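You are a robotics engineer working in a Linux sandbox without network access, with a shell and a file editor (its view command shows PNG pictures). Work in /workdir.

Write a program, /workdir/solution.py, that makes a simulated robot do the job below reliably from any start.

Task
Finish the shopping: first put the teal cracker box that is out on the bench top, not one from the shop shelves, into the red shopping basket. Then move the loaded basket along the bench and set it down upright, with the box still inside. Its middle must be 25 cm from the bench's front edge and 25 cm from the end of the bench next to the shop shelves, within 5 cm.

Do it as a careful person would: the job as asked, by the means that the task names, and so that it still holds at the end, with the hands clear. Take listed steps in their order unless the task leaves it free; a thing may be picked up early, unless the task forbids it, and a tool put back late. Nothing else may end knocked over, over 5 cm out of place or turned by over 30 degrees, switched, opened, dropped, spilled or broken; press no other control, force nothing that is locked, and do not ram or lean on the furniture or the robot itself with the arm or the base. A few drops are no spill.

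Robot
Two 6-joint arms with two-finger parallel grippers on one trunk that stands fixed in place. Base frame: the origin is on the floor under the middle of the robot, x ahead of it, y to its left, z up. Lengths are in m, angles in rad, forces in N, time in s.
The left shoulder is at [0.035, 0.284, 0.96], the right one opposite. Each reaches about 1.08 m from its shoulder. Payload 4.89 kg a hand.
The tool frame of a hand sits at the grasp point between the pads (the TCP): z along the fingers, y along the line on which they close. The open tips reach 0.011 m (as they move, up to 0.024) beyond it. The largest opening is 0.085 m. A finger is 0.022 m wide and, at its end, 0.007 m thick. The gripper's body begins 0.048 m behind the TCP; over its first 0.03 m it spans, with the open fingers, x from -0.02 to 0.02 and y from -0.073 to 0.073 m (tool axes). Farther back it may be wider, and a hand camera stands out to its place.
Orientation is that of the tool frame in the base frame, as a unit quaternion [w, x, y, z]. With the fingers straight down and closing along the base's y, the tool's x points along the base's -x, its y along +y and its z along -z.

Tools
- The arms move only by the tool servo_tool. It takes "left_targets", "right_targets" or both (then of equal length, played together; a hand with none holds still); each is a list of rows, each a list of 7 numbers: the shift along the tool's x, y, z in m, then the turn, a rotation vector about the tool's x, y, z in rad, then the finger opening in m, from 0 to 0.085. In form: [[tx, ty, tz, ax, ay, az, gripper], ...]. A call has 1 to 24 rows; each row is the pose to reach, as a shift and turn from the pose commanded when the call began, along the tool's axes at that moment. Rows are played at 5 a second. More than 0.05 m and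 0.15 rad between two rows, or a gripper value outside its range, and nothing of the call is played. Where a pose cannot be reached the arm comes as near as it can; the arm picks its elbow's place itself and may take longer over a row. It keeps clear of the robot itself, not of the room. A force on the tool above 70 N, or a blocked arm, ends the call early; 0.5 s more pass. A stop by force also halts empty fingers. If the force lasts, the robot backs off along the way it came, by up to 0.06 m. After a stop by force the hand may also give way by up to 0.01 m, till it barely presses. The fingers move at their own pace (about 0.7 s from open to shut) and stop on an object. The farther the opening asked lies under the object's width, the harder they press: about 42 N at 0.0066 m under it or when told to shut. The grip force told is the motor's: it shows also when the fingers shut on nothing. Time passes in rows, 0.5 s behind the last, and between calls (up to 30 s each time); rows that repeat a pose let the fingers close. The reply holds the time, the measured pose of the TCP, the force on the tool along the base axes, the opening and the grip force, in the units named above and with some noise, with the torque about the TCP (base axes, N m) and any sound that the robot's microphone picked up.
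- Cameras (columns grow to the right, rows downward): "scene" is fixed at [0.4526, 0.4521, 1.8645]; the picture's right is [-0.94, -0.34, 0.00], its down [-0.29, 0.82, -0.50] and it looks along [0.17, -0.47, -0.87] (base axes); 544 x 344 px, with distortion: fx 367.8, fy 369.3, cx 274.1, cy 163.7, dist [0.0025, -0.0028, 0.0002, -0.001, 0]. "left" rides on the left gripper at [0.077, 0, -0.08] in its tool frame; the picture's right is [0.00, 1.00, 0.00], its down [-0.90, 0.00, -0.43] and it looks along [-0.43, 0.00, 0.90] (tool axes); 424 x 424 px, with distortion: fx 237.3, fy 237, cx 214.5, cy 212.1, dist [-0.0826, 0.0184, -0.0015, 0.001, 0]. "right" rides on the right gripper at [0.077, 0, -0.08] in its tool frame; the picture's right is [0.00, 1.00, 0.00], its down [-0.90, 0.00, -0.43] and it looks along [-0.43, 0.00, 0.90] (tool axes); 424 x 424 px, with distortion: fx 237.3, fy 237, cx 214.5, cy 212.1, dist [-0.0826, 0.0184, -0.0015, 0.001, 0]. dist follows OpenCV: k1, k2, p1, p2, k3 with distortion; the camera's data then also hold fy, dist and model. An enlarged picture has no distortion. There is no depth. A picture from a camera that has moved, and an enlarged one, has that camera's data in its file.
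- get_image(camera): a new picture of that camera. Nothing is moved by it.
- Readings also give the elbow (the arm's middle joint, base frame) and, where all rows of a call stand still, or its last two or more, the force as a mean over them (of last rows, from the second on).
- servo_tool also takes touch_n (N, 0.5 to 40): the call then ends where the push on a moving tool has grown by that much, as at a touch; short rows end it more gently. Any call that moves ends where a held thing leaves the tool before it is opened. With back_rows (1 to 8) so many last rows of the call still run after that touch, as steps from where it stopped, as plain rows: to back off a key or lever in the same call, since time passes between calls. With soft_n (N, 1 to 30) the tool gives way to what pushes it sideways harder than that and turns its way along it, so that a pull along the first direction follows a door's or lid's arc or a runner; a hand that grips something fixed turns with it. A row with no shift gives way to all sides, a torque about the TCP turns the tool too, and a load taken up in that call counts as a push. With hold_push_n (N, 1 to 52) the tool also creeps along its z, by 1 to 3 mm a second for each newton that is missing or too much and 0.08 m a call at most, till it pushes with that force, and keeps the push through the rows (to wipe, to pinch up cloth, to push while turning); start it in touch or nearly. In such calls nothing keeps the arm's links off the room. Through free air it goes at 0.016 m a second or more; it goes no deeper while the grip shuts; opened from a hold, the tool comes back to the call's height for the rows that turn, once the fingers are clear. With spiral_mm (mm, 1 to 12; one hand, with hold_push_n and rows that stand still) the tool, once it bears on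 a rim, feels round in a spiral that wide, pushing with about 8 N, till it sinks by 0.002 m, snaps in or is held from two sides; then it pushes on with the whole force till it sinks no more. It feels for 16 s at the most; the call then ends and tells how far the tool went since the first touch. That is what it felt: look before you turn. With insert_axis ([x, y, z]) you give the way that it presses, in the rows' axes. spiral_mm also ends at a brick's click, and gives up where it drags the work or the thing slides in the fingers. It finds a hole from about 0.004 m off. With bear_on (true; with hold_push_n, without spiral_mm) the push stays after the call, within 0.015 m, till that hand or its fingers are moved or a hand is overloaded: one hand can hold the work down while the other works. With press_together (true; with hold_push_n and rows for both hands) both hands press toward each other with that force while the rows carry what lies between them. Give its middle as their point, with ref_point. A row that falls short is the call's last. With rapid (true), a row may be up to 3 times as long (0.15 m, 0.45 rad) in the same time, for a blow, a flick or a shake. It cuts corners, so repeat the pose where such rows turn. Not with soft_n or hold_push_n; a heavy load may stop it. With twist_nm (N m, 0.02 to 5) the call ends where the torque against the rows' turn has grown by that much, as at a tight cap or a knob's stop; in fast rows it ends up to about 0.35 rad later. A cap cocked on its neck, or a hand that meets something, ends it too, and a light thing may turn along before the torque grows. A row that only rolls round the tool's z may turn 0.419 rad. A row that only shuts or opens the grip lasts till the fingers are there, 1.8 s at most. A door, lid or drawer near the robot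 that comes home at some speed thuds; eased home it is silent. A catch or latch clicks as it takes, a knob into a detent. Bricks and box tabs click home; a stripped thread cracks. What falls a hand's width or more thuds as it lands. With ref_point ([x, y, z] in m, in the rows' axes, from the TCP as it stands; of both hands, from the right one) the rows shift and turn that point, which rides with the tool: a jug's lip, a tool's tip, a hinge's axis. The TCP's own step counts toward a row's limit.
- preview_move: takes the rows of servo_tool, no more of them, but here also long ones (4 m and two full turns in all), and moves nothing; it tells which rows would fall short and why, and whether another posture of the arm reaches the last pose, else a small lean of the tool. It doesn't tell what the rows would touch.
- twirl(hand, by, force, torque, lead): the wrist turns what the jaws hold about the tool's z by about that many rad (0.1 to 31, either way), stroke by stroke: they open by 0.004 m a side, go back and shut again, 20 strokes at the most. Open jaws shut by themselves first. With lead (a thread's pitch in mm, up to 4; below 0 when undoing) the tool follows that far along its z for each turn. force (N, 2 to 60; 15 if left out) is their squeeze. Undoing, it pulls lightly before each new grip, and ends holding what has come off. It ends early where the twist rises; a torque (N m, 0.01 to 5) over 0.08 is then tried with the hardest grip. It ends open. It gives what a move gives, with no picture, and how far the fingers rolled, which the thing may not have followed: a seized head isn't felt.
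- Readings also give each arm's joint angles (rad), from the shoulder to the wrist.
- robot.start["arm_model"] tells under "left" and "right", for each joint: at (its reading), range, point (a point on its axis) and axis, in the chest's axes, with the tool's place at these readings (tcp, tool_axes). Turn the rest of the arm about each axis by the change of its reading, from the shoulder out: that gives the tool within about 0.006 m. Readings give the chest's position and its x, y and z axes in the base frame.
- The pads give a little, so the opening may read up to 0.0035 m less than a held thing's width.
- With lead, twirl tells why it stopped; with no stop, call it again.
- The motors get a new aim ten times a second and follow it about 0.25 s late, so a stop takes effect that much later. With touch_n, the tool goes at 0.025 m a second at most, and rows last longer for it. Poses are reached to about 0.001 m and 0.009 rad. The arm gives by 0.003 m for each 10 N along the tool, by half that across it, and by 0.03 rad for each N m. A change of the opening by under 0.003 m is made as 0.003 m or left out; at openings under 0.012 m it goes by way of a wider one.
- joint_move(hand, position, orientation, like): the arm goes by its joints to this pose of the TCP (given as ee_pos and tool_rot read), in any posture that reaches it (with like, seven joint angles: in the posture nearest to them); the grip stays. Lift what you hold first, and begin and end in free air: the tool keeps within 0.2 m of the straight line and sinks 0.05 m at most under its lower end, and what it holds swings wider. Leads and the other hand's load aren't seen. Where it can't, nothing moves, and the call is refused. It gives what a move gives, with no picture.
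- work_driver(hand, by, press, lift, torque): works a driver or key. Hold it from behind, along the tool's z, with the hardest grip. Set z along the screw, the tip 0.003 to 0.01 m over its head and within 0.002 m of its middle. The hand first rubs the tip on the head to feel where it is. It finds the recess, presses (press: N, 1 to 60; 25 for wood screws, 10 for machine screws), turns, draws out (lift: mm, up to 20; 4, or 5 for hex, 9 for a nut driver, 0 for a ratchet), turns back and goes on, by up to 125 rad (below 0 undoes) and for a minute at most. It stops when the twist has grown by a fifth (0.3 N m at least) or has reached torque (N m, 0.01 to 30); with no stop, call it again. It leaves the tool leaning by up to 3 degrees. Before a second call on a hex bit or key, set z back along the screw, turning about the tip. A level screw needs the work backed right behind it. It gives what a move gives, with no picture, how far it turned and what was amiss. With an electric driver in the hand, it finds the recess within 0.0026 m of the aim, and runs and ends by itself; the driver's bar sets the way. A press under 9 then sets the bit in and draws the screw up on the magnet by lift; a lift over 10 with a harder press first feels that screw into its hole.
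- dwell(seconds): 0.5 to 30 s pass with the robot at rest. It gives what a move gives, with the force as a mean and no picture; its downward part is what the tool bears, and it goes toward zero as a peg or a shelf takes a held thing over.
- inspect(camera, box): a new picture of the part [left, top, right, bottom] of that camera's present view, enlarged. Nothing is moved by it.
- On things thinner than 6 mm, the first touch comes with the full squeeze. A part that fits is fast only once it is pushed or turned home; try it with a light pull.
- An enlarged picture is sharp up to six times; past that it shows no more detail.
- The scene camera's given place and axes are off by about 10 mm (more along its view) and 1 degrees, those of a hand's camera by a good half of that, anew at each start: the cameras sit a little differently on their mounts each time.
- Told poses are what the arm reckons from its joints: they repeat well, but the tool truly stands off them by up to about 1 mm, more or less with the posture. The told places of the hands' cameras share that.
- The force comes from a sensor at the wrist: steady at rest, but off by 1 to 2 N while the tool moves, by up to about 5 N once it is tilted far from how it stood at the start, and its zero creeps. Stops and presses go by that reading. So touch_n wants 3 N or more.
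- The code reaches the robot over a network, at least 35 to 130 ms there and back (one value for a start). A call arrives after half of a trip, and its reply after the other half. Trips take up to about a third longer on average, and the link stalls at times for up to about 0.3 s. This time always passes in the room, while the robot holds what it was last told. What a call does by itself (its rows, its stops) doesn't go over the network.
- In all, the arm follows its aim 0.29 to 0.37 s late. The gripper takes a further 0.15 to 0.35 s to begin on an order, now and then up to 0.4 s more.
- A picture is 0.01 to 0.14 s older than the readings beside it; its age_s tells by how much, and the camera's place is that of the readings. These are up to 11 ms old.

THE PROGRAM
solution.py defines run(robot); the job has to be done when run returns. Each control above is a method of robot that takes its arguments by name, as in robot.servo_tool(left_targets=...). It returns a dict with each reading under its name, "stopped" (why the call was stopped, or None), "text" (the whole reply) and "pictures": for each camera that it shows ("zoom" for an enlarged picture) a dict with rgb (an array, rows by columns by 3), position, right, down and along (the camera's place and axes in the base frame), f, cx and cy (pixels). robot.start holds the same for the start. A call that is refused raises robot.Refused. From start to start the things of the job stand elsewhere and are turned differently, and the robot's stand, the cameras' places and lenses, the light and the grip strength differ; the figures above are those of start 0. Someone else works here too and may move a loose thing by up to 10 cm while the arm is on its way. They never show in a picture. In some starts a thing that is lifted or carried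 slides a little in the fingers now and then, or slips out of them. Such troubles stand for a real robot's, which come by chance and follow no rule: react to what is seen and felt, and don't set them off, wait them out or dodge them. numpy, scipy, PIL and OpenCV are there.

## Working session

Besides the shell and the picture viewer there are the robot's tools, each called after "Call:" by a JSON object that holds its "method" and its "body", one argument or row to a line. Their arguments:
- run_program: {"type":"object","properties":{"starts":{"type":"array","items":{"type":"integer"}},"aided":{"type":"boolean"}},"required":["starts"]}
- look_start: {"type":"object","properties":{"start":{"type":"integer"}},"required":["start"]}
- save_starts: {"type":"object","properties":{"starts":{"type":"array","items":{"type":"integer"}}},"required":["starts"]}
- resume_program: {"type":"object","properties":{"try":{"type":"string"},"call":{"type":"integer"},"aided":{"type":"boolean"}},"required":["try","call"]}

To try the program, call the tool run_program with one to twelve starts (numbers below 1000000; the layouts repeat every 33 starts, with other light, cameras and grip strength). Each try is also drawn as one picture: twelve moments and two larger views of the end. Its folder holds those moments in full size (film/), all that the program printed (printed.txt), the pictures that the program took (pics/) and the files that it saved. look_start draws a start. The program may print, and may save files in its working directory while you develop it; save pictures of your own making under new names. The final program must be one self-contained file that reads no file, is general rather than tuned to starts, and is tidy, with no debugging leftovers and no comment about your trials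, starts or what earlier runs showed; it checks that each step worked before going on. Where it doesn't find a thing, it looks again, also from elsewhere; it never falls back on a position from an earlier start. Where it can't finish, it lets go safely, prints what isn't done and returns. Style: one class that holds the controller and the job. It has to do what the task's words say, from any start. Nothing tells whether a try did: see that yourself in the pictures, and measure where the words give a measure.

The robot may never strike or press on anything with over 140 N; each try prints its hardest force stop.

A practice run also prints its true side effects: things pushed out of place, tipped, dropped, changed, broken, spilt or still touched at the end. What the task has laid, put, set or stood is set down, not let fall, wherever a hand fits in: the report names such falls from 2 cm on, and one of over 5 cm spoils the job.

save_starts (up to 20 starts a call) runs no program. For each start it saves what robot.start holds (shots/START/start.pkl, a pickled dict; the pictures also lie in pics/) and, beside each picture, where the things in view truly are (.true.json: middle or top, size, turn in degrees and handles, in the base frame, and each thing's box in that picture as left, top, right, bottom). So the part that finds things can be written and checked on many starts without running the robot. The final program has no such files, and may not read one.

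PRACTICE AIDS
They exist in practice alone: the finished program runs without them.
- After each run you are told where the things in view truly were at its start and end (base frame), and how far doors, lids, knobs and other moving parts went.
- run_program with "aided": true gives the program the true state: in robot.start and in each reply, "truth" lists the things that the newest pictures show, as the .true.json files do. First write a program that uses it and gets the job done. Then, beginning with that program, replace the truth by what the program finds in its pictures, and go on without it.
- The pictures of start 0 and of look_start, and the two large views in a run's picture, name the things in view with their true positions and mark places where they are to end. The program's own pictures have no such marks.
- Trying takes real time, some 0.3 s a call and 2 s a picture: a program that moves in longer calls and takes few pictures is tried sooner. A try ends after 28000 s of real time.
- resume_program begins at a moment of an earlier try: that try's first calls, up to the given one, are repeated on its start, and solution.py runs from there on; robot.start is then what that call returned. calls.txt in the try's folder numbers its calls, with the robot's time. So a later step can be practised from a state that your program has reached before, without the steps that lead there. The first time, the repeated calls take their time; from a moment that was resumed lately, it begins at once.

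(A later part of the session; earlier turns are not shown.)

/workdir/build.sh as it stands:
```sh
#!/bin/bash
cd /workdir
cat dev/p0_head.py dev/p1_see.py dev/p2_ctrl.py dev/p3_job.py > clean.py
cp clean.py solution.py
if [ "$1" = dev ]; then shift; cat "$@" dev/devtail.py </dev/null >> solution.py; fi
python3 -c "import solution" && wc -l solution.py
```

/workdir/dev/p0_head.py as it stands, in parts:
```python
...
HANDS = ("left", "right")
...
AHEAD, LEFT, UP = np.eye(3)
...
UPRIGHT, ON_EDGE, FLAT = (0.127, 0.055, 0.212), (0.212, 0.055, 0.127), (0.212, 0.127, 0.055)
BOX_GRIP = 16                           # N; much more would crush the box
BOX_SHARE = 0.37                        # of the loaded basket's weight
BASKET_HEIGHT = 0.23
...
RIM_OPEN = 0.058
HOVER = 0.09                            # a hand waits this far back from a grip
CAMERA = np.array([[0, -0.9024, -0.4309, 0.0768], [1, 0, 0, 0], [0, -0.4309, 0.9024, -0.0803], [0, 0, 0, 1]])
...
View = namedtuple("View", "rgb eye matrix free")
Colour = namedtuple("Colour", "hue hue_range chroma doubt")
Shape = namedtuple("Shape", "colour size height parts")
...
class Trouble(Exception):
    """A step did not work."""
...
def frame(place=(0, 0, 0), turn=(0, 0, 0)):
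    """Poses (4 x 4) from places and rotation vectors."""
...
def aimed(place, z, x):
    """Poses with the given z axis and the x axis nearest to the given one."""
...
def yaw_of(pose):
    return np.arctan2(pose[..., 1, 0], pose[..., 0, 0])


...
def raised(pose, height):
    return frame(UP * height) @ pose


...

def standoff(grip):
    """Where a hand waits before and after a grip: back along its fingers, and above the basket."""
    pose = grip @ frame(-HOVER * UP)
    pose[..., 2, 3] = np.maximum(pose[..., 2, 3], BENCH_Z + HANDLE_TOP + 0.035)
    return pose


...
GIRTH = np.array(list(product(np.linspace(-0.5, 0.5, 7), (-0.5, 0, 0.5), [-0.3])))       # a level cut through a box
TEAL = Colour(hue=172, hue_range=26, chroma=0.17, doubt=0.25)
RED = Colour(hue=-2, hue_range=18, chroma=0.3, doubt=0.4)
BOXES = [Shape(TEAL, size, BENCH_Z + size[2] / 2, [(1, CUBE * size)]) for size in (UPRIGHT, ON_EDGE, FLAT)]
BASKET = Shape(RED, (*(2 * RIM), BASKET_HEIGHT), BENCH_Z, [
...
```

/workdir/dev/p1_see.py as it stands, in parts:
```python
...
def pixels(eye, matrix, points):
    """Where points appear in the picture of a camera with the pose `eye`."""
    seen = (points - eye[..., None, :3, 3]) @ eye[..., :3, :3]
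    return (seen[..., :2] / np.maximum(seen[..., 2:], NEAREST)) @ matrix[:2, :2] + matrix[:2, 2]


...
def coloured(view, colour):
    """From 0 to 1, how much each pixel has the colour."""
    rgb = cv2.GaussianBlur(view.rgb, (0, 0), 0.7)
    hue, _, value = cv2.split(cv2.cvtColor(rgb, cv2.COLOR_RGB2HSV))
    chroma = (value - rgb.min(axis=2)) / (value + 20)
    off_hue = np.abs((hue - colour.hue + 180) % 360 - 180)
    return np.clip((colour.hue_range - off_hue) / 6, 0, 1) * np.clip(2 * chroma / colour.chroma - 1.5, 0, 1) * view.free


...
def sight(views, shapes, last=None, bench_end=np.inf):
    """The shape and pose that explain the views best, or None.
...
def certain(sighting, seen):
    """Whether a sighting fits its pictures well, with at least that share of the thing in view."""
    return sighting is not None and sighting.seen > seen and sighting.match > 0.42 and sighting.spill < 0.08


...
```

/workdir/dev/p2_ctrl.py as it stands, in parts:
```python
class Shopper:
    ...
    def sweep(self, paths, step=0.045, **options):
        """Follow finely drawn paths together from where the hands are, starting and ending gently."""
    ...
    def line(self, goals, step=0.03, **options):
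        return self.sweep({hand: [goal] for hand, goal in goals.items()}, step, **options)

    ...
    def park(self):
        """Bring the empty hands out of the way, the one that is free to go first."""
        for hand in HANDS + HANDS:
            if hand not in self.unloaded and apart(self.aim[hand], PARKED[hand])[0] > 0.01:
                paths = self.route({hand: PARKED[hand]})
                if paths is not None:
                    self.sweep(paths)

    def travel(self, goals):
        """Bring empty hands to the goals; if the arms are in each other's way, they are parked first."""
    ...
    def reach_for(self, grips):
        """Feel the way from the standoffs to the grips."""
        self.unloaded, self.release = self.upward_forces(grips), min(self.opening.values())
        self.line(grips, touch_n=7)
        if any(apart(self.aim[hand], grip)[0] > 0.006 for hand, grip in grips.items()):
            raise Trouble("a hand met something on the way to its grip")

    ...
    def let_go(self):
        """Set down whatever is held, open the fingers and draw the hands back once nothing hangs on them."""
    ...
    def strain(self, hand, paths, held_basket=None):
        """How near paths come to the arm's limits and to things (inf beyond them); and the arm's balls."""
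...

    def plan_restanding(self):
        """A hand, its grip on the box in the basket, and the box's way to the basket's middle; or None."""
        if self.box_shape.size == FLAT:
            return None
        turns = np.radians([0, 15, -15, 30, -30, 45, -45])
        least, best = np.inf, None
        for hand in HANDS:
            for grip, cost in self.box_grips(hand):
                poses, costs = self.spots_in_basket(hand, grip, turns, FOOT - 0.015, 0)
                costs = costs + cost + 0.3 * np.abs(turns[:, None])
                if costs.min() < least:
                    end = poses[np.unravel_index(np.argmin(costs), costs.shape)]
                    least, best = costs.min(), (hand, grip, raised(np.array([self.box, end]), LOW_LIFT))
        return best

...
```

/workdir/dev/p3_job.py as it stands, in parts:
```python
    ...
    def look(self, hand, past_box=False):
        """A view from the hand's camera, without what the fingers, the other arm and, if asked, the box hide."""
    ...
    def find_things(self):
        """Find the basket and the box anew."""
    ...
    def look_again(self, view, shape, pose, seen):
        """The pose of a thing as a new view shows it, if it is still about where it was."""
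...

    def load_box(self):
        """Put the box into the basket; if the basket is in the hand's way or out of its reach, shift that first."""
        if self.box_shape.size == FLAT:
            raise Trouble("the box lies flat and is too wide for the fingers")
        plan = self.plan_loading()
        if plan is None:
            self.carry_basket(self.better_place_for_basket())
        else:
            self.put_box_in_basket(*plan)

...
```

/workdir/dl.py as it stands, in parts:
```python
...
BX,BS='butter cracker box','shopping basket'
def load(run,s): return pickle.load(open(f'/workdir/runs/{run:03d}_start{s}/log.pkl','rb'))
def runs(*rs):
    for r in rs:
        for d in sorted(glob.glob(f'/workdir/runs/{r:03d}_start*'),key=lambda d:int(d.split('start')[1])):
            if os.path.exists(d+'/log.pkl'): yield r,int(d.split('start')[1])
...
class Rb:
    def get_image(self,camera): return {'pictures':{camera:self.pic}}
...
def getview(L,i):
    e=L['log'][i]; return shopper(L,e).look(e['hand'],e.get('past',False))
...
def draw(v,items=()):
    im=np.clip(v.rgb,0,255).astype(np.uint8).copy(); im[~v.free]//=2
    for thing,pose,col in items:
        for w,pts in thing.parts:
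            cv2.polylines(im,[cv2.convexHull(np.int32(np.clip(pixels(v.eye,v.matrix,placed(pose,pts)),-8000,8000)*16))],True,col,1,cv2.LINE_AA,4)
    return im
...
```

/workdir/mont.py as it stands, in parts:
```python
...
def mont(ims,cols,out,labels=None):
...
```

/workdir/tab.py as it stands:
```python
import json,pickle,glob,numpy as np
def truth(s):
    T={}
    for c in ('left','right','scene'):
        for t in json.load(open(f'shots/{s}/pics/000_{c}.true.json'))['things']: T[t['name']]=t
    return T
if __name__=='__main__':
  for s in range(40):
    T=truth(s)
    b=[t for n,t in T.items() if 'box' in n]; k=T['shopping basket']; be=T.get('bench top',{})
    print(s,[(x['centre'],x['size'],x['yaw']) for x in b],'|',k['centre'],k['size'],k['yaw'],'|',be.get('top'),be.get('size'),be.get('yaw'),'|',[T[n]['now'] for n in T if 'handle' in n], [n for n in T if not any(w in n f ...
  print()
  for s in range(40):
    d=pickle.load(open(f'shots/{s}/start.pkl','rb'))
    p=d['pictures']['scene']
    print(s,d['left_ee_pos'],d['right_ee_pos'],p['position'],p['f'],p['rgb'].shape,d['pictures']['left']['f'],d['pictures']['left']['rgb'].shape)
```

```bash
cd /workdir && cat mkresume.py; cat mont.py; cat > flats.py <<'E'
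from dl import *
for r,s in runs(*range(8,35)):
    L=load(r,s)
    if 'calls' not in L: continue
    T=L['calls'][-1].get('truth',{})
    if BX not in T: continue
    zs=[c['truth'][BX]['centre'][2] for c in L['calls'] if BX in c.get('truth',{})]
    t=T[BX]
    if t['centre'][2]<0.96 or min(zs)<0.96:
        print(r,s,'corner',np.round(L['corner'],2) if L.get('corner') is not None else None,'box',t['centre'],t['yaw'],t.get('tilt'),'basket',T[BS]['centre'][:2],T[BS]['yaw'], 'minz',min(zs))
E
python flats.py; grep -H "" runs/{017_start11,017_start12,017_start3,019_start1039,019_start1042,019_start1051,023_start37}/printed.txt | cut -c1-130 | uniq
```

```text
# builds a practice program that takes up a logged state and only lets go
from dl import *
import pprint
r,s,n=map(int,sys.argv[1:4]); L=load(r,s); C=L['calls']
j=max(i for i in range(n) if C[i]['name']=='dwell' and 'reach_for' in C[i]['by'])
st=dict(start={k:L['start'][k] for k in ('arm_model','chest position')},aim={h:C[n]['aim'][h].tolist() for h in HANDS},
        unloaded={h:C[j]['reading'][h+'_mean force'][2] for h in HANDS},corner=L['corner'].tolist())
open('hooks/resume.py','w').write('\n\nRESUME = '+repr(st)+'''


def HOOK(S, T):
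    S.aim = {h: np.array(p) for h, p in RESUME['aim'].items()}
    S.unloaded = dict(RESUME['unloaded']); S.release = RIM_OPEN; S.opening = dict.fromkeys(HANDS, 0.0); S.corner = np.array(RESUME['corner'])
    S.run = lambda: (S.let_go(), S.robot.dwell(seconds=1))
''')
import sys,pickle,numpy as np,cv2
def mont(ims,cols,out,labels=None):
    h=max(i.shape[0] for i in ims);w=max(i.shape[1] for i in ims)
    rows=(len(ims)+cols-1)//cols
    M=np.zeros((rows*h,cols*w,3),np.uint8)
    for n,i in enumerate(ims):
        i=np.ascontiguousarray(i).copy()
        if labels: cv2.putText(i,str(labels[n]),(4,18),0,0.6,(255,255,0),2)
        M[n//cols*h:n//cols*h+i.shape[0],n%cols*w:n%cols*w+i.shape[1]]=i
    cv2.imwrite(out,M[...,::-1])
if __name__=='__main__':
    cam=sys.argv[1];a,b=int(sys.argv[2]),int(sys.argv[3]);cols=int(sys.argv[4])
    mont([pickle.load(open(f'shots/{s}/start.pkl','rb'))['pictures'][cam]['rgb'] for s in range(a,b)],cols,f'view/{cam}_{a}.png',list(range(a,b)))
17 0 corner [0.46 0.6  0.86] box [0.714, 0.346, 0.927] -176.0 90 basket [0.715, 0.346] 91.0 minz 0.923
17 2 corner [0.51 0.69 0.86] box [0.751, 0.386, 0.927] -124.0 90 basket [0.763, 0.446] 97.0 minz 0.927
17 3 corner [0.41 0.64 0.86] box [0.281, -0.53, 0.028] -4.0 90 basket [0.644, 0.134] 174.0 minz 0.028
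17 4 corner [0.46 0.68 0.86] box [0.711, 0.439, 0.927] 28.0 90 basket [0.708, 0.434] -87.0 minz 0.923
17 7 corner [0.41 0.69 0.86] box [0.63, 0.403, 0.927] 24.0 90 basket [0.662, 0.444] 85.0 minz 0.927
17 11 corner [0.46 0.65 0.86] box [0.709, -0.415, 0.899] -171.0 84 basket [0.708, -0.074] 15.0 minz 0.899
17 12 corner [0.41 0.65 0.86] box [0.482, -0.362, 0.888] 1.0 90 basket [0.571, 0.027] -81.0 minz 0.888
18 1 corner [0.47 0.7  0.86] box [0.719, 0.453, 0.927] 36.0 90 basket [0.718, 0.451] -74.0 minz 0.924
18 2 corner [0.51 0.69 0.86] box [0.761, 0.455, 0.927] -12.0 90 basket [0.759, 0.457] 97.0 minz 0.927
18 7 corner [0.41 0.69 0.86] box [0.663, 0.442, 0.927] -5.0 90 basket [0.662, 0.443] 85.0 minz 0.927
19 1039 corner [0.47 0.59 0.86] box [0.787, -0.49, 0.901] -99.0 90 basket [0.748, -0.087] -177.0 minz 0.901
19 1042 corner [0.51 0.59 0.86] box [-0.202, -0.496, 0.063] 116.0 90 basket [0.775, -0.112] -165.0 minz 0.063
19 1043 corner [0.46 0.65 0.86] box [0.706, 0.401, 0.927] 162.0 90 basket [0.714, 0.401] -169.0 minz 0.923
19 1051 corner [0.51 0.64 0.86] box [0.802, -0.315, 0.888] 79.0 90 basket [0.794, 0.064] 78.0 minz 0.888
23 37 corner [0.47 0.7  0.86] box [0.772, -0.336, 0.898] 45.0 86 basket [0.746, 0.061] -87.0 minz 0.898
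24 2 corner [0.51 0.69 0.86] box [0.72, 0.131, 0.927] 18.0 90 basket [0.658, 0.074] 98.0 minz 0.927
25 0 corner [0.47 0.6  0.86] box [0.782, 0.166, 0.927] -150.0 90 basket [0.754, 0.115] 92.0 minz 0.927
25 1 corner [0.47 0.7  0.86] box [0.788, -0.283, 0.889] 25.0 89 basket [0.609, 0.066] -73.0 minz 0.889
25 4 corner [0.46 0.68 0.86] box [0.838, -0.201, 0.914] 121.0 90 basket [0.746, 0.062] -87.0 minz 0.914
25 7 corner [0.41 0.69 0.86] box [0.669, 0.183, 0.927] -34.0 90 basket [0.697, 0.129] 85.0 minz 0.927
25 8 corner [0.51 0.65 0.86] box [0.832, 0.147, 0.927] -99.0 90 basket [0.793, 0.069] -177.0 minz 0.927
25 10 corner [0.51 0.7  0.86] box [0.729, 0.04, 0.932] -180.0 90 basket [0.668, 0.051] 90.0 minz 0.932
25 11 corner [0.47 0.65 0.86] box [0.764, -0.069, 0.892] -67.0 90 basket [0.701, -0.057] 17.0 minz 0.892
25 14 corner [0.47 0.65 0.86] box [0.76, 0.137, 0.892] 176.0 90 basket [0.723, 0.141] 176.0 minz 0.892
26 3 corner [0.41 0.64 0.86] box [0.719, 0.409, 0.892] 81.0 90 basket [0.657, 0.396] 174.0 minz 0.892
26 7 corner [0.41 0.69 0.86] box [0.652, 0.443, 0.927] -3.0 90 basket [0.663, 0.443] 86.0 minz 0.927
26 12 corner [0.41 0.65 0.86] box [0.706, 0.477, 0.927] 39.0 90 basket [0.663, 0.404] -67.0 minz 0.927
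27 2021 corner [0.51 0.64 0.86] box [0.756, 0.409, 0.892] 1.0 90 basket [0.755, 0.409] -178.0 minz 0.892
runs/017_start11/printed.txt:test drop at 0.025
runs/017_start11/printed.txt:Setback: test drop.
runs/017_start11/printed.txt:Setback: the box lies flat and is too wide for the fingers.
runs/017_start11/printed.txt:Not done: the box is not in the basket, and the basket is not at its place.
runs/017_start12/printed.txt:test drop at 0.04
runs/017_start12/printed.txt:Setback: test drop.
runs/017_start12/printed.txt:Setback: the box lies flat and is too wide for the fingers.
runs/017_start12/printed.txt:Not done: the box is not in the basket, and the basket is not at its place.
runs/017_start3/printed.txt:test drop at 0.06
runs/017_start3/printed.txt:Setback: test drop.
runs/017_start3/printed.txt:Setback: the box was not found.
runs/017_start3/printed.txt:Not done: the box is not in the basket, and the basket is not at its place.
runs/019_start1039/printed.txt:Setback: the load slipped out of the fingers.
runs/019_start1039/printed.txt:Setback: the box lies flat and is too wide for the fingers.
runs/019_start1039/printed.txt:Not done: the box is not in the basket, and the basket is not at its place.
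runs/019_start1042/printed.txt:Setback: the load slipped out of the fingers.
runs/019_start1042/printed.txt:Setback: the box was not found.
runs/019_start1042/printed.txt:Not done: the box is not in the basket, and the basket is not at its place.
runs/019_start1051/printed.txt:Setback: the load slipped out of the fingers.
runs/019_start1051/printed.txt:Setback: the box lies flat and is too wide for the fingers.
runs/019_start1051/printed.txt:Not done: the box is not in the basket, and the basket is not at its place.
runs/023_start37/printed.txt:Setback: the load slipped out of the fingers.
runs/023_start37/printed.txt:Setback: the box lies flat and is too wide for the fingers.
runs/023_start37/printed.txt:Not done: the box is not in the basket, and the basket is not at its place.
```

```bash
cd /workdir && cat > flatpics.py <<'E'
import glob,cv2
from mont import mont
ims=[];lab=[]
for d in '017_start11 017_start12 019_start1039 019_start1051 023_start37 025_start1 025_start4 033_start5004'.split():
    f=sorted(glob.glob(f'runs/{d}/pics/*_right.png'))[-1]
    ims.append(cv2.resize(cv2.imread(f)[...,::-1],(360,360),interpolation=cv2.INTER_AREA)); lab.append(d)
mont(ims,4,'view/m.png',lab)
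E
python flatpics.py
```

```text
(no output)
```

View /workdir/view/m.png

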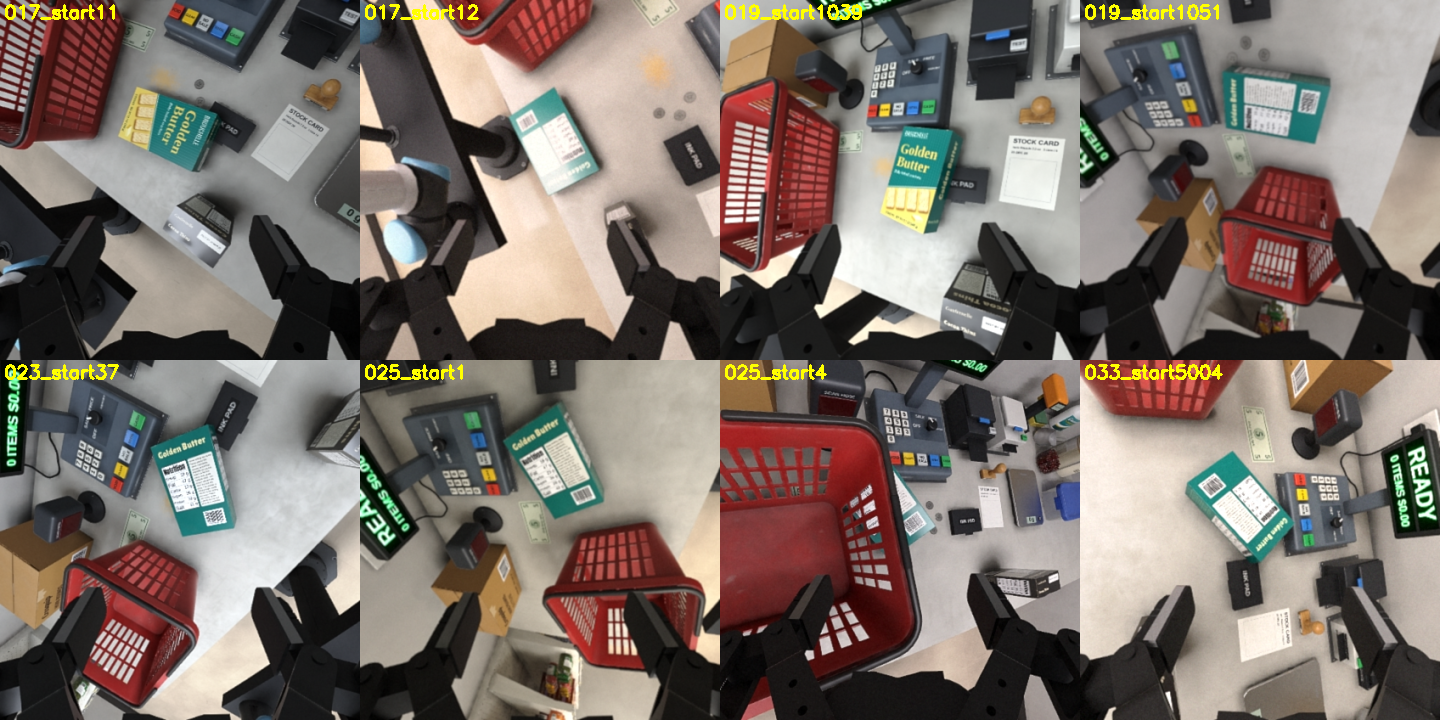

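```bash
cd /workdir && mkdir -p old/v4 && cp dev/p*.py old/v4/ && python - <<'E'
import re
def sub(f,a,b):
    s=open(f).read(); assert s.count(a)==1,(f,a); open(f,'w').write(s.replace(a,b))
sub('dev/p0_head.py','HOVER = 0.09 ','SHUT_TIP = 0.024                        # the shut fingers end this far beyond the grasp point\nHOVER = 0.09 ')
sub('dev/p0_head.py','def standoff(grip):','''def rolling(out, camera, lean):
    """Poses of shut fingertips, in the flat box's frame, that follow a long top edge as the box rolls over it.

    The hand leans along with the box as far as `lean`; the last pose is clear of the box.
    """
    angles = np.radians(np.linspace(0, 70, 15))[:, None]
    edge = out * FLAT[1] / 2 + FLAT[2] * (np.sin(angles) * out + (np.cos(angles) - 0.5) * UP)
    leans = np.minimum(angles + 0.06, lean)
    back = np.sin(leans) * out + np.cos(leans) * UP
    poses = aimed(edge + SHUT_TIP * back, -back, camera)
    return np.array([*poses, frame(0.035 * out + 0.02 * UP) @ poses[-1]])


def standoff(grip):''')
sub('dev/p2_ctrl.py','    def plan_restanding(self):','''    def plan_rolling(self):
        """A hand, and its way to roll the flat box onto a long side that has room; or None."""
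        least, best = np.inf, None
        for hand, out, camera, lean in product(HANDS, (LEFT, -LEFT), (LEFT, -LEFT), np.radians([25, 15, 8])):
            roll = rolling(out, camera, lean)
            way = raised(self.box @ roll, 0.015)
            cost = self.strain(hand, np.array([standoff(way[0]), *way[::3], standoff(way[-1])]))[0] - lean
            if cost < least and way[-1, 0, 3] > self.corner[0] + 0.04:
                least, best = cost, (hand, roll)
        return best

    def plan_restanding(self):''')
sub('dev/p3_job.py','''    def load_box(self):''','''    def roll_box_up(self, hand, roll):
        """Press on an edge of the flat box and draw it outward and down, till the box stands on its narrow side."""
        self.park()
        self.travel({hand: standoff(self.box @ roll[0])})
        self.box = self.look_again(self.look(hand), self.box_shape, self.box, 0.5)
        way = self.box @ roll
        self.opening[hand] = 0.0
        self.line({hand: standoff(way[0])})
        self.reach_for({hand: raised(way[0], 0.03)})
        if self.line({hand: raised(way[0], -0.008)}, 0.006, touch_n=6):
            raise Trouble("the fingers missed the edge of the box")
        heights = np.linspace(self.aim[hand][2, 3] - way[0, 2, 3], 0, len(way)) - 0.003
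        self.bring_roll(hand, frame(np.outer(heights, UP)) @ way)
        self.let_go()
        self.find_things()
        if self.box_shape.size == FLAT:
            raise Trouble("the box still lies flat")

    def bring_roll(self, hand, way):
        self.sweep({hand: way}, 0.008)

    def load_box(self):''')
sub('dev/p3_job.py','''            raise Trouble("the box lies flat and is too wide for the fingers")
''','''            plan = self.plan_rolling()
            if plan is None:
                raise Trouble("the box lies flat and is too wide for the fingers")
            return self.roll_box_up(*plan)
''')
E
cat > mkflat.py <<'E'
# builds a practice hook that lets the program begin afresh at the end of an earlier try
from dl import *
r,s=map(int,sys.argv[1:3])
p=f'runs/{r:03d}_start{s}/log.pkl'
st=load(r,s)['start'] if os.path.exists(p) else pickle.load(open(f'shots/{s}/start.pkl','rb'))
open('hooks/resume.py','w').write('\n\nRESUME = '+repr(dict(start={k:st[k] for k in ('arm_model','chest position')}))+'''


def HOOK(S, T):
    S.park()
    S.robot.start['pictures'] = {h: S.robot.get_image(camera=h)['pictures'][h] for h in HANDS}
    S.fallen = True
    if 'SLOW' in globals():
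        def slow(hand, way):
            for pose in way:
                S.line({hand: pose}, 0.008)
                S.robot.get_image(camera='scene')
        S.bring_roll = slow
''')
print(open(f'runs/{r:03d}_start{s}/calls.txt').read().splitlines()[-1])
E
echo -e "\n\nSLOW = 1" > hooks/slow.py
python mkflat.py 19 1051 && ./build.sh dev hooks/slow.py hooks/resume.py
```

```text
81 200.9 s servo_tool
1177 solution.py
```

Call:
{"method": "resume_program", "body": {
  "try": "019_start1051",
  "call": 81,
  "aided": true
}}

```text
start 1051: the program ran to its end; ended at 672 s after 276 calls; force stops 0; side effects: none; picture: runs/035_start1051/film.png
truly, at the start (base frame, m): butter cracker box middle [0.664, -0.289, 0.966], turned 80.0 degrees; shopping basket middle [0.794, 0.064, 0.975], turned 78.0 degrees
truly, at the end (base frame, m): butter cracker box middle [0.802, -0.315, 0.888], turned 79.0 degrees; shopping basket middle [0.794, 0.064, 0.975], turned 78.0 degrees; flap middle [0.641, -0.605, 1.04], turned to -0.0 degrees (shut 0.0, open 170.0)
truly, parts that move: shopping basket right handle turns from 90 (shut) to -12 (open) degrees: 90 at the start, 90 to 90 on the way, 90 at the end; shopping basket left handle turns from 90 (shut) to -12 (open) degrees: 90 at the start, 90 to 90 on the way, 90 at the end; flap turns from 0 (shut) to 170 (open) degrees: -0 at the start, -0 to -0 on the way, -0 at the end; ink pad lid turns from 0 (shut) to 180 (open) degrees: -0 at the start, -0 to -0 on the way, -0 at the end; clear key slides from 0 (shut) to 3 (open) mm: -0 at the start, -0 to -0 on the way, -0 at the end; no sale key slides from 0 (shut) to 3 (open) mm: -0 at the start, -0 to -0 on the way, -0 at the end; void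 key slides from 0 (shut) to 3 (open) mm: -0 at the start, -0 to -0 on the way, -0 at the end; total key slides from 0 (shut) to 3 (open) mm: -0 at the start, -0 to -0 on the way, -0 at the end
Setback: the box still lies flat.
Setback: the box still lies flat.
Setback: the box still lies flat.
Setback: the box still lies flat.
Not done: the box is not in the basket, and the basket is not at its place.
```

```bash
cd /workdir && grep -v "^ *stop" runs/035_start1051/say.txt | cut -c1-190 | sed -n 1,32p; cat > rl.py <<'E'
from dl import *
L=load(int(sys.argv[1]),int(sys.argv[2])); C=L['calls']; n=0
for i,c in enumerate(C):
    r=c['reading']
    if not any(b in c['by'] for b in ('roll_box_up','slow','bring_roll')) or 'travel' in c['by'] or c['name']=='get_image': continue
    h=min(HANDS,key=lambda h:r[h+'_ee_pos'][2]); F=r[h+'_force']; p=r[h+'_ee_pos']
    T=C[min(i+1,len(C)-1)]['truth'].get(BX,{})
    print(f"{i+1:3d} {r['time']:6.1f} {h[0]} {p[0]*1e3:4.0f}{p[1]*1e3:5.0f}{p[2]*1e3:5.0f} F{F[0]:5.1f}{F[1]:5.1f}{F[2]:5.1f} w{r[h+'_gripper_width']*1e3:4.1f}",T.get('centre'),T.get('yaw'),T.get('tilt'),(r.get('stopped') or '')[:30])
    n+=1
    if n>=int(sys.argv[3]): break
E
python rl.py 35 1051 24
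```

```text
   0.0 park          box None 0.212  bas None 
   sight 1 (0.23, ([0.796, 0.063, 0.86], 78), 0.41, 0.81, 0.01)
   sight 1 (0.055, ([0.807, -0.315, 0.888], 169), 1.03, 0.57, 0.0)
 206.9 survey        box ([0.807, -0.315, 0.888], 169) 0.212 ([0.802, -0.315, 0.888], 79.0, 90) bas ([0.796, 0.063, 0.86], 78) ([0.794, 0.064, 0.975], 78.0, 0)
   sight 3 (0.23, ([0.788, 0.064, 0.86], 77), 1.0, 0.77, 0.01)
   sight 4 (0.23, ([0.788, 0.064, 0.86], 77), 1.0, 0.76, 0.02)
   sight 4 None
   sight 5 (0.055, ([0.801, -0.315, 0.888], 169), 1.02, 0.47, 0.0)
   sight 6 (0.055, ([0.802, -0.314, 0.888], 169), 1.02, 0.47, 0.0)
 235.7 find_things   box ([0.802, -0.314, 0.888], 169) 0.055 ([0.802, -0.315, 0.888], 79.0, 90) bas ([0.788, 0.064, 0.86], 77) ([0.794, 0.064, 0.975], 78.0, 0)
 241.0 park          box ([0.802, -0.314, 0.888], 169) 0.055 ([0.802, -0.315, 0.888], 79.0, 90) bas ([0.788, 0.064, 0.86], 77) ([0.794, 0.064, 0.975], 78.0, 0)
   sight 7 (0.055, ([0.804, -0.311, 0.888], 169), 1.01, 0.45, 0.0)
 244.9 look_again    box ([0.802, -0.314, 0.888], 169) 0.055 ([0.802, -0.315, 0.888], 79.0, 90) bas ([0.788, 0.064, 0.86], 77) ([0.794, 0.064, 0.975], 78.0, 0)
 255.4 reach_for     r:Fz0.4 w0.0 g23.3 box ([0.804, -0.311, 0.888], 169) 0.055 ([0.802, -0.315, 0.888], 79.0, 90) bas ([0.788, 0.064, 0.86], 77) ([0.794, 0.064, 0.975], 78.0, 0)
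 281.3 set_down      r:Fz0.2 w0.0 g23.1 box ([0.804, -0.311, 0.888], 169) 0.055 ([0.802, -0.315, 0.888], 79.0, 90) bas ([0.788, 0.064, 0.86], 77) ([0.794, 0.064, 0.975], 78.0, 0)
 283.8 set_down      r:Fz0.3 w0.0 g23.2 box ([0.804, -0.311, 0.888], 169) 0.055 ([0.802, -0.315, 0.888], 79.0, 90) bas ([0.788, 0.064, 0.86], 77) ([0.794, 0.064, 0.975], 78.0, 0)
 286.9 let_go        box ([0.804, -0.311, 0.888], 169) 0.055 ([0.802, -0.315, 0.888], 79.0, 90) bas ([0.788, 0.064, 0.86], 77) ([0.794, 0.064, 0.975], 78.0, 0)
   sight 8 (0.23, ([0.788, 0.064, 0.86], 78), 1.0, 0.77, 0.02)
   sight 9 (0.23, ([0.788, 0.064, 0.86], 78), 1.0, 0.76, 0.02)
   sight 9 None
   sight 10 (0.055, ([0.801, -0.314, 0.888], 169), 1.02, 0.48, 0.0)
   sight 11 (0.055, ([0.801, -0.314, 0.888], 169), 1.02, 0.47, 0.0)
 316.8 find_things   box ([0.801, -0.314, 0.888], 169) 0.055 ([0.802, -0.315, 0.888], 79.0, 90) bas ([0.788, 0.064, 0.86], 78) ([0.794, 0.064, 0.975], 78.0, 0)
 316.8 let_go        box ([0.801, -0.314, 0.888], 169) 0.055 ([0.802, -0.315, 0.888], 79.0, 90) bas ([0.788, 0.064, 0.86], 78) ([0.794, 0.064, 0.975], 78.0, 0)
   sight 12 (0.23, ([0.788, 0.064, 0.86], 77), 0.99, 0.77, 0.02)
   sight 13 (0.23, ([0.788, 0.063, 0.86], 77), 1.0, 0.76, 0.02)
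   sight 13 None
   sight 14 (0.055, ([0.802, -0.315, 0.888], 169), 1.02, 0.47, 0.0)
   sight 15 (0.055, ([0.802, -0.314, 0.888], 169), 1.02, 0.47, 0.0)
 349.2 find_things   box ([0.802, -0.314, 0.888], 169) 0.055 ([0.802, -0.315, 0.888], 79.0, 90) bas ([0.788, 0.063, 0.86], 77) ([0.794, 0.064, 0.975], 78.0, 0)
 354.0 park          box ([0.802, -0.314, 0.888], 169) 0.055 ([0.802, -0.315, 0.888], 79.0, 90) bas ([0.788, 0.063, 0.86], 77) ([0.794, 0.064, 0.975], 78.0, 0)
   sight 16 (0.055, ([0.804, -0.31, 0.888], 169), 1.01, 0.45, 0.0)
 21  241.0 l  420  420 1330 F  0.2 -0.2  0.5 w85.1 [0.802, -0.315, 0.888] 79.0 90 
 24  246.7 r  792 -379 1137 F -0.5  0.3  0.0 w 0.0 [0.802, -0.315, 0.888] 79.0 90 
 25  248.1 r  792 -379 1137 F -0.3  0.1  0.2 w 0.0 [0.802, -0.315, 0.888] 79.0 90 
 27  258.0 r  793 -374  940 F  0.0  0.6  0.8 w 0.0 [0.802, -0.315, 0.887] 79.0 90 stopped in row 9 (right hand):
 28  258.9 r  792 -374  938 F -1.4  0.5  3.9 w 0.0 [0.802, -0.315, 0.887] 79.0 90 
 30  261.0 r  792 -379  938 F  0.2  1.9  3.6 w 0.0 [0.802, -0.315, 0.887] 79.0 90 
 32  263.0 r  790 -386  936 F  0.2  2.2  4.1 w 0.0 [0.802, -0.315, 0.886] 79.0 90 
 34  265.1 r  789 -393  934 F -0.2  1.1  3.1 w 0.0 [0.802, -0.315, 0.887] 79.0 90 
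 36  267.1 r  788 -400  931 F -0.3  0.8  0.1 w 0.0 [0.802, -0.315, 0.888] 79.0 90 
 38  268.3 r  787 -404  929 F -0.3  0.8  0.5 w 0.0 [0.802, -0.315, 0.888] 79.0 90 
 40  269.3 r  786 -409  927 F -0.5  0.4  0.0 w 0.0 [0.802, -0.315, 0.888] 79.0 90 
 42  270.4 r  786 -413  924 F -0.4  0.7  0.5 w 0.0 [0.802, -0.315, 0.888] 79.0 90 
 44  271.4 r  785 -417  921 F -0.2  0.9  0.4 w 0.0 [0.802, -0.315, 0.888] 79.0 90 
 46  272.4 r  784 -420  918 F -0.3  0.2  0.6 w 0.0 [0.802, -0.315, 0.888] 79.0 90 
 48  273.4 r  784 -423  915 F -0.3  0.6  0.4 w 0.0 [0.802, -0.315, 0.888] 79.0 90 
 50  274.5 r  782 -426  910 F -0.4  0.4  0.6 w 0.0 [0.802, -0.315, 0.888] 79.0 90 
 52  275.5 r  783 -428  906 F -0.4  0.3  0.2 w 0.0 [0.802, -0.315, 0.888] 79.0 90 
 54  276.5 r  782 -430  902 F -0.5  0.3  0.5 w 0.0 [0.802, -0.315, 0.888] 79.0 90 
 56  277.5 r  782 -433  897 F -0.1  0.7  0.3 w 0.0 [0.802, -0.315, 0.888] 79.0 90 
 58  280.0 r  776 -467  917 F  0.0  0.3  0.0 w 0.0 [0.802, -0.315, 0.888] 79.0 90 
 61  282.6 r  776 -467  917 F  0.0  0.5  0.1 w 0.0 [0.802, -0.315, 0.888] 79.0 90 
 86  354.0 r  420 -449 1328 F  0.6  0.2  0.2 w85.1 [0.802, -0.315, 0.888] 79.0 90 
 89  359.6 r  791 -377 1135 F -0.1 -0.1 -0.2 w 0.0 [0.802, -0.315, 0.888] 79.0 90 
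 90  360.9 r  791 -377 1135 F -0.3 -0.2  0.4 w 0.0 [0.802, -0.315, 0.888] 79.0 90 
```

```bash
cd /workdir && python - <<'E'
def sub(f,a,b):
    s=open(f).read(); assert s.count(a)==1,(f,a); open(f,'w').write(s.replace(a,b))
sub('dev/p3_job.py','''        if self.line({hand: raised(way[0], -0.008)}, 0.006, touch_n=6):
            raise Trouble("the fingers missed the edge of the box")
        heights = np.linspace(self.aim[hand][2, 3] - way[0, 2, 3], 0, len(way)) - 0.003
''','''        while self.reading[hand + "_force"][2] < self.unloaded[hand] + EDGE_PRESS:
            if self.aim[hand][2, 3] < way[0, 2, 3] - 0.02:
                raise Trouble("the fingers missed the edge of the box")
            self.line({hand: raised(self.aim[hand], -0.003)})
        heights = np.linspace(self.aim[hand][2, 3] - way[0, 2, 3], -0.003, len(way))
''')
sub('dev/p0_head.py','BOX_SHARE =','EDGE_PRESS = 13                         # N; enough to roll the flat box over an edge\nBOX_SHARE =')
sub('mkflat.py','''        S.bring_roll = slow''','''        S.bring_roll = slow
    if 'ONCE' in globals():
        roll = S.roll_box_up
        def once(*a):
            try: roll(*a)
            except Trouble as t: print(t)
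            raise StopIteration
        S.roll_box_up = once
        whole = S.run
        def short():
            try: whole()
            except StopIteration: pass
        S.run = short''')
E
echo -e "\n\nONCE = 1" > hooks/once.py
python mkflat.py 19 1051 && ./build.sh dev hooks/slow.py hooks/once.py hooks/resume.py
```

```text
81 200.9 s servo_tool
1195 solution.py
```

Call:
{"method": "resume_program", "body": {
  "try": "019_start1051",
  "call": 81,
  "aided": true
}}

```text
start 1051: the program ran to its end; ended at 245 s after 23 calls; force stops 0; side effects: none; picture: runs/036_start1051/film.png
truly, at the start (base frame, m): butter cracker box middle [0.664, -0.289, 0.966], turned 80.0 degrees; shopping basket middle [0.794, 0.064, 0.975], turned 78.0 degrees
truly, at the end (base frame, m): butter cracker box middle [0.802, -0.315, 0.888], turned 79.0 degrees; shopping basket middle [0.794, 0.064, 0.975], turned 78.0 degrees; coin middle [0.82, -0.41, 0.861], turned 60.0 degrees; flap middle [0.641, -0.605, 1.04], turned to -0.0 degrees (shut 0.0, open 170.0); coin middle [0.855, -0.435, 0.861], turned 110.0 degrees; shopping basket left handle middle [0.758, -0.094, 1.094], turned to 90.0 degrees (shut 90.0, open -12.0); coin middle [0.89, -0.41, 0.861], turned 160.0 degrees; ink pad lid middle [0.833, -0.525, 0.876], turned to -0.0 degrees (shut 0.0, open 180.0); no sale key middle [0.995, -0.37, 0.915], slid to -0.0 (shut 0.0, open 0.003); total key middle [0.995, -0.408, 0.915], slid to -0.0 (shut 0.0, open 0.003); clear key middle [0.995, -0.332, 0.915], slid to -0.0 (shut 0.0, open 0.003); cash key middle [0.995, -0.446, 0.915], slid to -0.0 (shut 0.0, open 0.003); ink pad middle [0.834, -0.525, 0.865], turned -90.0 degrees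; void key middle [0.995, -0.294, 0.915], slid to -0.0 (shut 0.0, open 0.003); cocoa cookie box middle [0.641, -0.605, 0.95], turned -90.0 degrees; 0 key middle [1.041, -0.292, 0.915], slid to -0.0 (shut 0.0, open 0.003)
truly, parts that move: flap turns from 0 (shut) to 170 (open) degrees: -0 at the start, -0 to -0 on the way, -0 at the end; shopping basket right handle turns from 90 (shut) to -12 (open) degrees: 90 at the start, 90 to 90 on the way, 90 at the end; shopping basket left handle turns from 90 (shut) to -12 (open) degrees: 90 at the start, 90 to 90 on the way, 90 at the end; void key slides from 0 (shut) to 3 (open) mm: -0 at the start, -0 to -0 on the way, -0 at the end; clear key slides from 0 (shut) to 3 (open) mm: -0 at the start, -0 to -0 on the way, -0 at the end; no sale key slides from 0 (shut) to 3 (open) mm: -0 at the start, -0 to -0 on the way, -0 at the end; ink pad lid turns from 0 (shut) to 180 (open) degrees: -0 at the start, -0 to -0 on the way, -0 at the end; total key slides from 0 (shut) to 3 (open) mm: -0 at the start, -0 to -0 on the way, -0 at the end
a thing is no longer where it was
```

```bash
cd /workdir && python rl.py 36 1051 40 | tail -n +10
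```

```text
(no output)
```

```bash
cd /workdir && tail -8 runs/036_start1051/say.txt | cut -c1-150; cat > flatfit.py <<'E'
from dl import *
# fits of the flat box in the right hand's search views
ims=[];lab=[]
for r,s in [(17,11),(17,12),(19,1039),(19,1051),(23,37),(25,1),(25,4),(25,11),(25,14),(26,3),(27,2021),(36,1051)]:
    L=load(r,s); idx=[i for i,e in enumerate(L['log']) if BX in e['truth'] and 0.88<e['truth'][BX]['centre'][2]<0.92 and e['tag']=='search']
    hand='right' if any(L['log'][i]['hand']=='right' for i in idx) else 'left'
    idx=[i for i in idx if L['log'][i]['hand']==hand][-2:]
    for e in L['log']: e.setdefault('size',UPRIGHT)
    vs=[getview(L,i) for i in idx]; t=L['log'][idx[-1]]['truth'][BX]
    g=sight(vs,BOXES,None,L['corner'][1])
    if g is None: print(r,s,None); continue
    print(r,s,hand,g.shape.size[2],np.round((g.pose[:3,3]-t['centre'])*1e3),round(np.degrees(yaw_of(g.pose))%180),t['yaw']%90,np.round(g[2:],2))
    im=draw(vs[-1],[(g.shape,g.pose,(255,0,255))]); c=pixels(vs[-1].eye,vs[-1].matrix,g.pose[None,:3,3])[0]
    ims.append(cv2.getRectSubPix(im,(220,220),(float(c[0]),float(c[1])))); lab.append(f'{r} {s}')
mont(ims,6,'view/m.png',lab)
E
python flatfit.py
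```

```text
   sight 4 None
   sight 5 (0.055, ([0.801, -0.314, 0.888], -11), 1.02, 0.47, 0.0)
   sight 6 (0.055, ([0.802, -0.314, 0.888], -11), 1.02, 0.46, 0.0)
 235.3 find_things   box ([0.802, -0.314, 0.888], -11) 0.055 ([0.802, -0.315, 0.888], 79.0, 90) bas ([0.788, 0.064, 0.86], 77) ([0.794, 0.064, 0.975],
 240.3 park          box ([0.802, -0.314, 0.888], -11) 0.055 ([0.802, -0.315, 0.888], 79.0, 90) bas ([0.788, 0.064, 0.86], 77) ([0.794, 0.064, 0.975],
   sight 7 (0.055, ([0.804, -0.317, 0.888], -11), 1.01, 0.38, 0.0)
 245.0 look_again    box ([0.802, -0.314, 0.888], -11) 0.055 ([0.802, -0.315, 0.888], 79.0, 90) bas ([0.788, 0.064, 0.86], 77) ([0.794, 0.064, 0.975],
corner [0.5145 0.6425 0.86  ]
17 11 right 0.055 [  9. -55. -12.] 100 9.0 [1.02 0.53 0.  ]
17 12 right 0.055 [ 4. -3. -1.] 91 1.0 [1.02 0.44 0.  ]
19 1039 right 0.055 [  9.   1. -14.] 172 81.0 [1.02 0.56 0.01]
19 1051 right 0.055 [-0.  1. -1.] 169 79.0 [1.02 0.47 0.  ]
23 37 right 0.055 [  5.  -0. -11.] 136 45.0 [1.02 0.48 0.  ]
25 1 right 0.055 [ 1. -1. -2.] 115 25.0 [1.02 0.47 0.  ]
25 4 right 0.055 [  6.   7. -27.] 34 31.0 [1.02 0.44 0.04]
25 11 left 0.212 [ 5. 33. 74.] 38 23.0 [1.03 0.5  0.  ]
25 14 left 0.055 [ 1. -2. -5.] 85 86.0 [1.03 0.47 0.  ]
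26 3 left 0.055 [ 9. -2. -5.] 171 81.0 [1.02 0.46 0.  ]
27 2021 left 0.212 [-15.  49.  74.] 76 1.0 [1.04 0.57 0.05]
36 1051 right 0.055 [-0.  1. -1.] 169 79.0 [1.02 0.46 0.  ]
```

View /workdir/view/m.png

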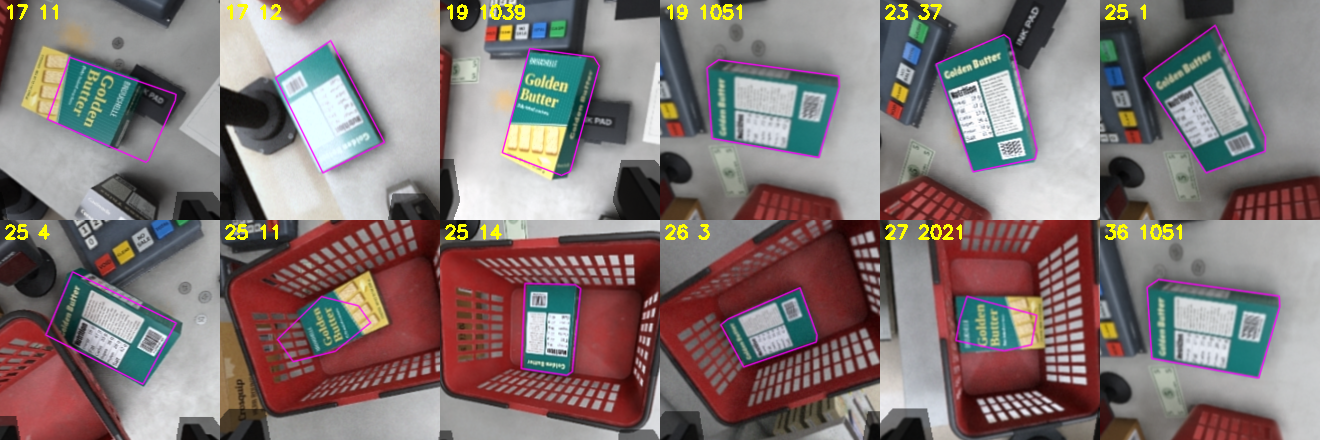

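```bash
cd /workdir && nproc && python - <<'E'
def sub(f,a,b):
    s=open(f).read(); assert s.count(a)==1,(f,a); open(f,'w').write(s.replace(a,b))
sub('dev/p0_head.py','Colour = namedtuple("Colour", "hue hue_range chroma doubt")','Tint = namedtuple("Tint", "hue hue_range chroma")\nColour = namedtuple("Colour", "tints doubt")')
sub('dev/p0_head.py','''TEAL = Colour(hue=172, hue_range=26, chroma=0.17, doubt=0.25)
RED = Colour(hue=-2, hue_range=18, chroma=0.3, doubt=0.4)
BOXES = [Shape(TEAL,''','''TEAL = Colour([Tint(hue=172, hue_range=26, chroma=0.17)], doubt=0.25)
PRINT = Colour([*TEAL.tints, Tint(hue=52, hue_range=14, chroma=0.28)], doubt=0.25)       # with the yellow crackers
RED = Colour([Tint(hue=-2, hue_range=18, chroma=0.3)], doubt=0.4)
BOXES = [Shape(PRINT,''')
sub('dev/p1_see.py','''    off_hue = np.abs((hue - colour.hue + 180) % 360 - 180)
    return np.clip((colour.hue_range - off_hue) / 6, 0, 1) * np.clip(2 * chroma / colour.chroma - 1.5, 0, 1) * view.free
''','''    return view.free * sum(np.clip((tint.hue_range - np.abs((hue - tint.hue + 180) % 360 - 180)) / 6, 0, 1)
                           * np.clip(2 * chroma / tint.chroma - 1.5, 0, 1) for tint in colour.tints)
''')
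E
./build.sh && python flatfit.py && cat > tcol.py <<'E'
from dl import *
from multiprocessing import Pool
OLD=[b._replace(colour=TEAL) for b in BOXES]
def one(a):
    r,s=a; L=load(r,s); out=[]; lg=L['log']
    if L.get('corner') is None: return out
    for e in lg: e.setdefault('size',UPRIGHT)
    for i,e in enumerate(lg):
        t=e['truth'].get(BX)
        if not t or t['centre'][2]<0.8: continue
        z=t['centre'][2]; k=0 if z>0.955 else 1 if z>0.92 else 2
        if e['tag']=='search' and i and lg[i-1]['tag']=='search' and lg[i-1]['hand']==e['hand'] and (i+1==len(lg) or lg[i+1]['tag']!='search' or lg[i+1]['hand']!=e['hand']):
            inb=np.hypot(*(np.array(t['centre'])-e['truth'][BS]['centre'])[:2])<0.15
            if e['hand']=='left' and not inb: continue
            vs=[getview(L,i-1),getview(L,i)]; kind='search '+e['hand']; f=lambda B:sight(vs,B,None,L['corner'][1])
        elif e['tag']=='grip_box':
            vs=[getview(L,i)]; kind='standoff'; f=lambda B:sight(vs,[B[k]],e['box'],L['corner'][1])
        else: continue
        row=[]
        for B in (OLD,BOXES):
            g=f(B)
            if g is None: row.append([99]*7); continue
            d=(g.pose[:2,3]-t['centre'][:2])*1e3
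            row.append([np.hypot(*d),abs(d@g.pose[:2,1]),abs((np.degrees(yaw_of(g.pose))-t['yaw']+45)%90-45),g.shape.size!=BOXES[k].size,*g[2:]])
        out.append((kind,k,r,s,i,np.array(row,float)))
    return out
if __name__=='__main__':
    cv2.setNumThreads(1)
    with Pool(os.cpu_count()) as p: R=sum(p.map(one,list(runs(19,23,25,26,27,30,31)),1),[])
    pickle.dump(R,open('tcol.pkl','wb')); np.set_printoptions(precision=2,suppress=True,linewidth=150)
    for key in sorted({x[:2] for x in R}):
        A=np.array([x[5] for x in R if x[:2]==key]); print(key,len(A))
        for j,n in enumerate(('old','new')): print('  ',n,'mean',A[:,j].mean(0),'worst',A[:,j,:4].max(0),A[:,j,4:6].min(0),A[:,j,6].max().round(3))
E
time OMP_NUM_THREADS=1 python tcol.py
```

```text
2
1116 solution.py
17 11 right 0.055 [ -1.   5. -12.] 100 9.0 [1.02 0.74 0.  ]
17 12 right 0.055 [ 4. -3. -1.] 91 1.0 [1.02 0.44 0.  ]
19 1039 right 0.055 [  5.   2. -14.] 172 81.0 [1.02 0.72 0.  ]
19 1051 right 0.055 [-0.  1. -1.] 169 79.0 [1.02 0.47 0.  ]
23 37 right 0.055 [  5.  -0. -11.] 136 45.0 [1.03 0.48 0.  ]
25 1 right 0.055 [ 1. -1. -2.] 115 25.0 [1.02 0.47 0.  ]
25 4 right 0.055 [  5.   7. -27.] 34 31.0 [1.03 0.44 0.04]
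25 11 left 0.055 [ 3.  0. -5.] 24 23.0 [1.02 0.65 0.  ]
25 14 left 0.055 [ 1. -2. -5.] 85 86.0 [1.03 0.47 0.  ]
26 3 left 0.055 [ 9. -2. -5.] 171 81.0 [1.02 0.46 0.  ]
27 2021 left 0.055 [ 8.  2. -5.] 92 1.0 [1.03 0.67 0.  ]
36 1051 right 0.055 [-0.  1. -1.] 169 79.0 [1.02 0.46 0.  ]
('search left', 0) 105
   old mean [6.3  5.08 1.31 0.05 1.03 0.58 0.  ] worst [49.91 49.9  14.72  1.  ] [1.02 0.45] 0.047
   new mean [6.27 5.07 1.3  0.05 1.03 0.59 0.  ] worst [49.91 49.9  14.72  1.  ] [1.02 0.45] 0.047
('search left', 1) 12
   old mean [ 4.77  3.49 21.92  0.08  1.03  0.55  0.  ] worst [17.08 14.09 43.75  1.  ] [1.03 0.39] 0.055
   new mean [ 4.84  3.6  21.83  0.08  1.03  0.55  0.  ] worst [17.08 14.09 43.75  1.  ] [1.02 0.39] 0.055
('search left', 2) 6
   old mean [18.57 10.19  5.55  0.33  1.03  0.49  0.01] worst [50.77 26.19 15.18  1.  ] [1.02 0.44] 0.052
   new mean [6.57 3.56 0.7  0.   1.02 0.56 0.  ] worst [10.01 10.    1.03  0.  ] [1.02 0.44] 0.0
('search right', 0) 107
   old mean [2.18 1.27 0.56 0.   1.03 0.69 0.  ] worst [6.07 4.16 2.87 0.  ] [1.01 0.54] 0.0
   new mean [2.2  1.29 0.59 0.   1.03 0.69 0.  ] worst [6.04 4.27 3.   0.  ] [1.01 0.54] 0.007
('search right', 1) 1
   old mean [4.91 0.88 0.54 0.   1.03 0.87 0.  ] worst [4.91 0.88 0.54 0.  ] [1.03 0.87] 0.0
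   new mean [4.91 0.88 0.54 0.   1.03 0.87 0.  ] worst [4.91 0.88 0.54 0.  ] [1.03 0.87] 0.0
('search right', 2) 14
   old mean [13.52  2.38  0.85  0.    1.02  0.49  0.  ] worst [71.12  4.38  3.39  0.  ] [1.02 0.44] 0.044
   new mean [3.97 2.44 0.73 0.   1.02 0.54 0.  ] worst [8.65 4.75 2.84 0.  ] [1.02 0.44] 0.041
('standoff', 0) 64
   old mean [3.05 1.07 1.27 0.   1.01 0.74 0.01] worst [46.65 21.11 22.9   0.  ] [0.88 0.35] 0.144
   new mean [3.03 1.07 1.28 0.   1.01 0.74 0.01] worst [46.65 21.11 22.9   0.  ] [0.88 0.35] 0.144
('standoff', 1) 1
   old mean [ 0.18  0.17 41.2   0.    1.02  0.65  0.  ] worst [ 0.18  0.17 41.2   0.  ] [1.02 0.65] 0.0
   new mean [ 0.18  0.17 41.2   0.    1.02  0.65  0.  ] worst [ 0.18  0.17 41.2   0.  ] [1.02 0.65] 0.0
real	4m21.301s
user	8m12.635s
sys	0m18.436s
```

```bash
cd /workdir && python - <<'E'
def sub(f,a,b):
    s=open(f).read(); assert s.count(a)==1,(f,a); open(f,'w').write(s.replace(a,b))
sub('dev/p1_see.py','''    return sighting is not None and sighting.seen > seen and sighting.match > 0.42 and sighting.spill < 0.08
''','''    return (sighting is not None and sighting.seen > seen and sighting.spill < 0.08
            and sighting.match > (0.32 if sighting.shape.size == FLAT else 0.42))       # the box's back is half white
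''')
sub('dev/p3_job.py','''        self.travel({hand: standoff(self.box @ roll[0])})
        self.box = self.look_again(self.look(hand), self.box_shape, self.box, 0.5)
        way = self.box @ roll
        self.opening[hand] = 0.0
        self.line({hand: standoff(way[0])})
''','''        way = self.box @ roll
        self.opening[hand] = 0.0
        self.travel({hand: standoff(way[0])})
''')
E
./build.sh dev hooks/slow.py hooks/once.py hooks/resume.py
```

```text
1196 solution.py
```

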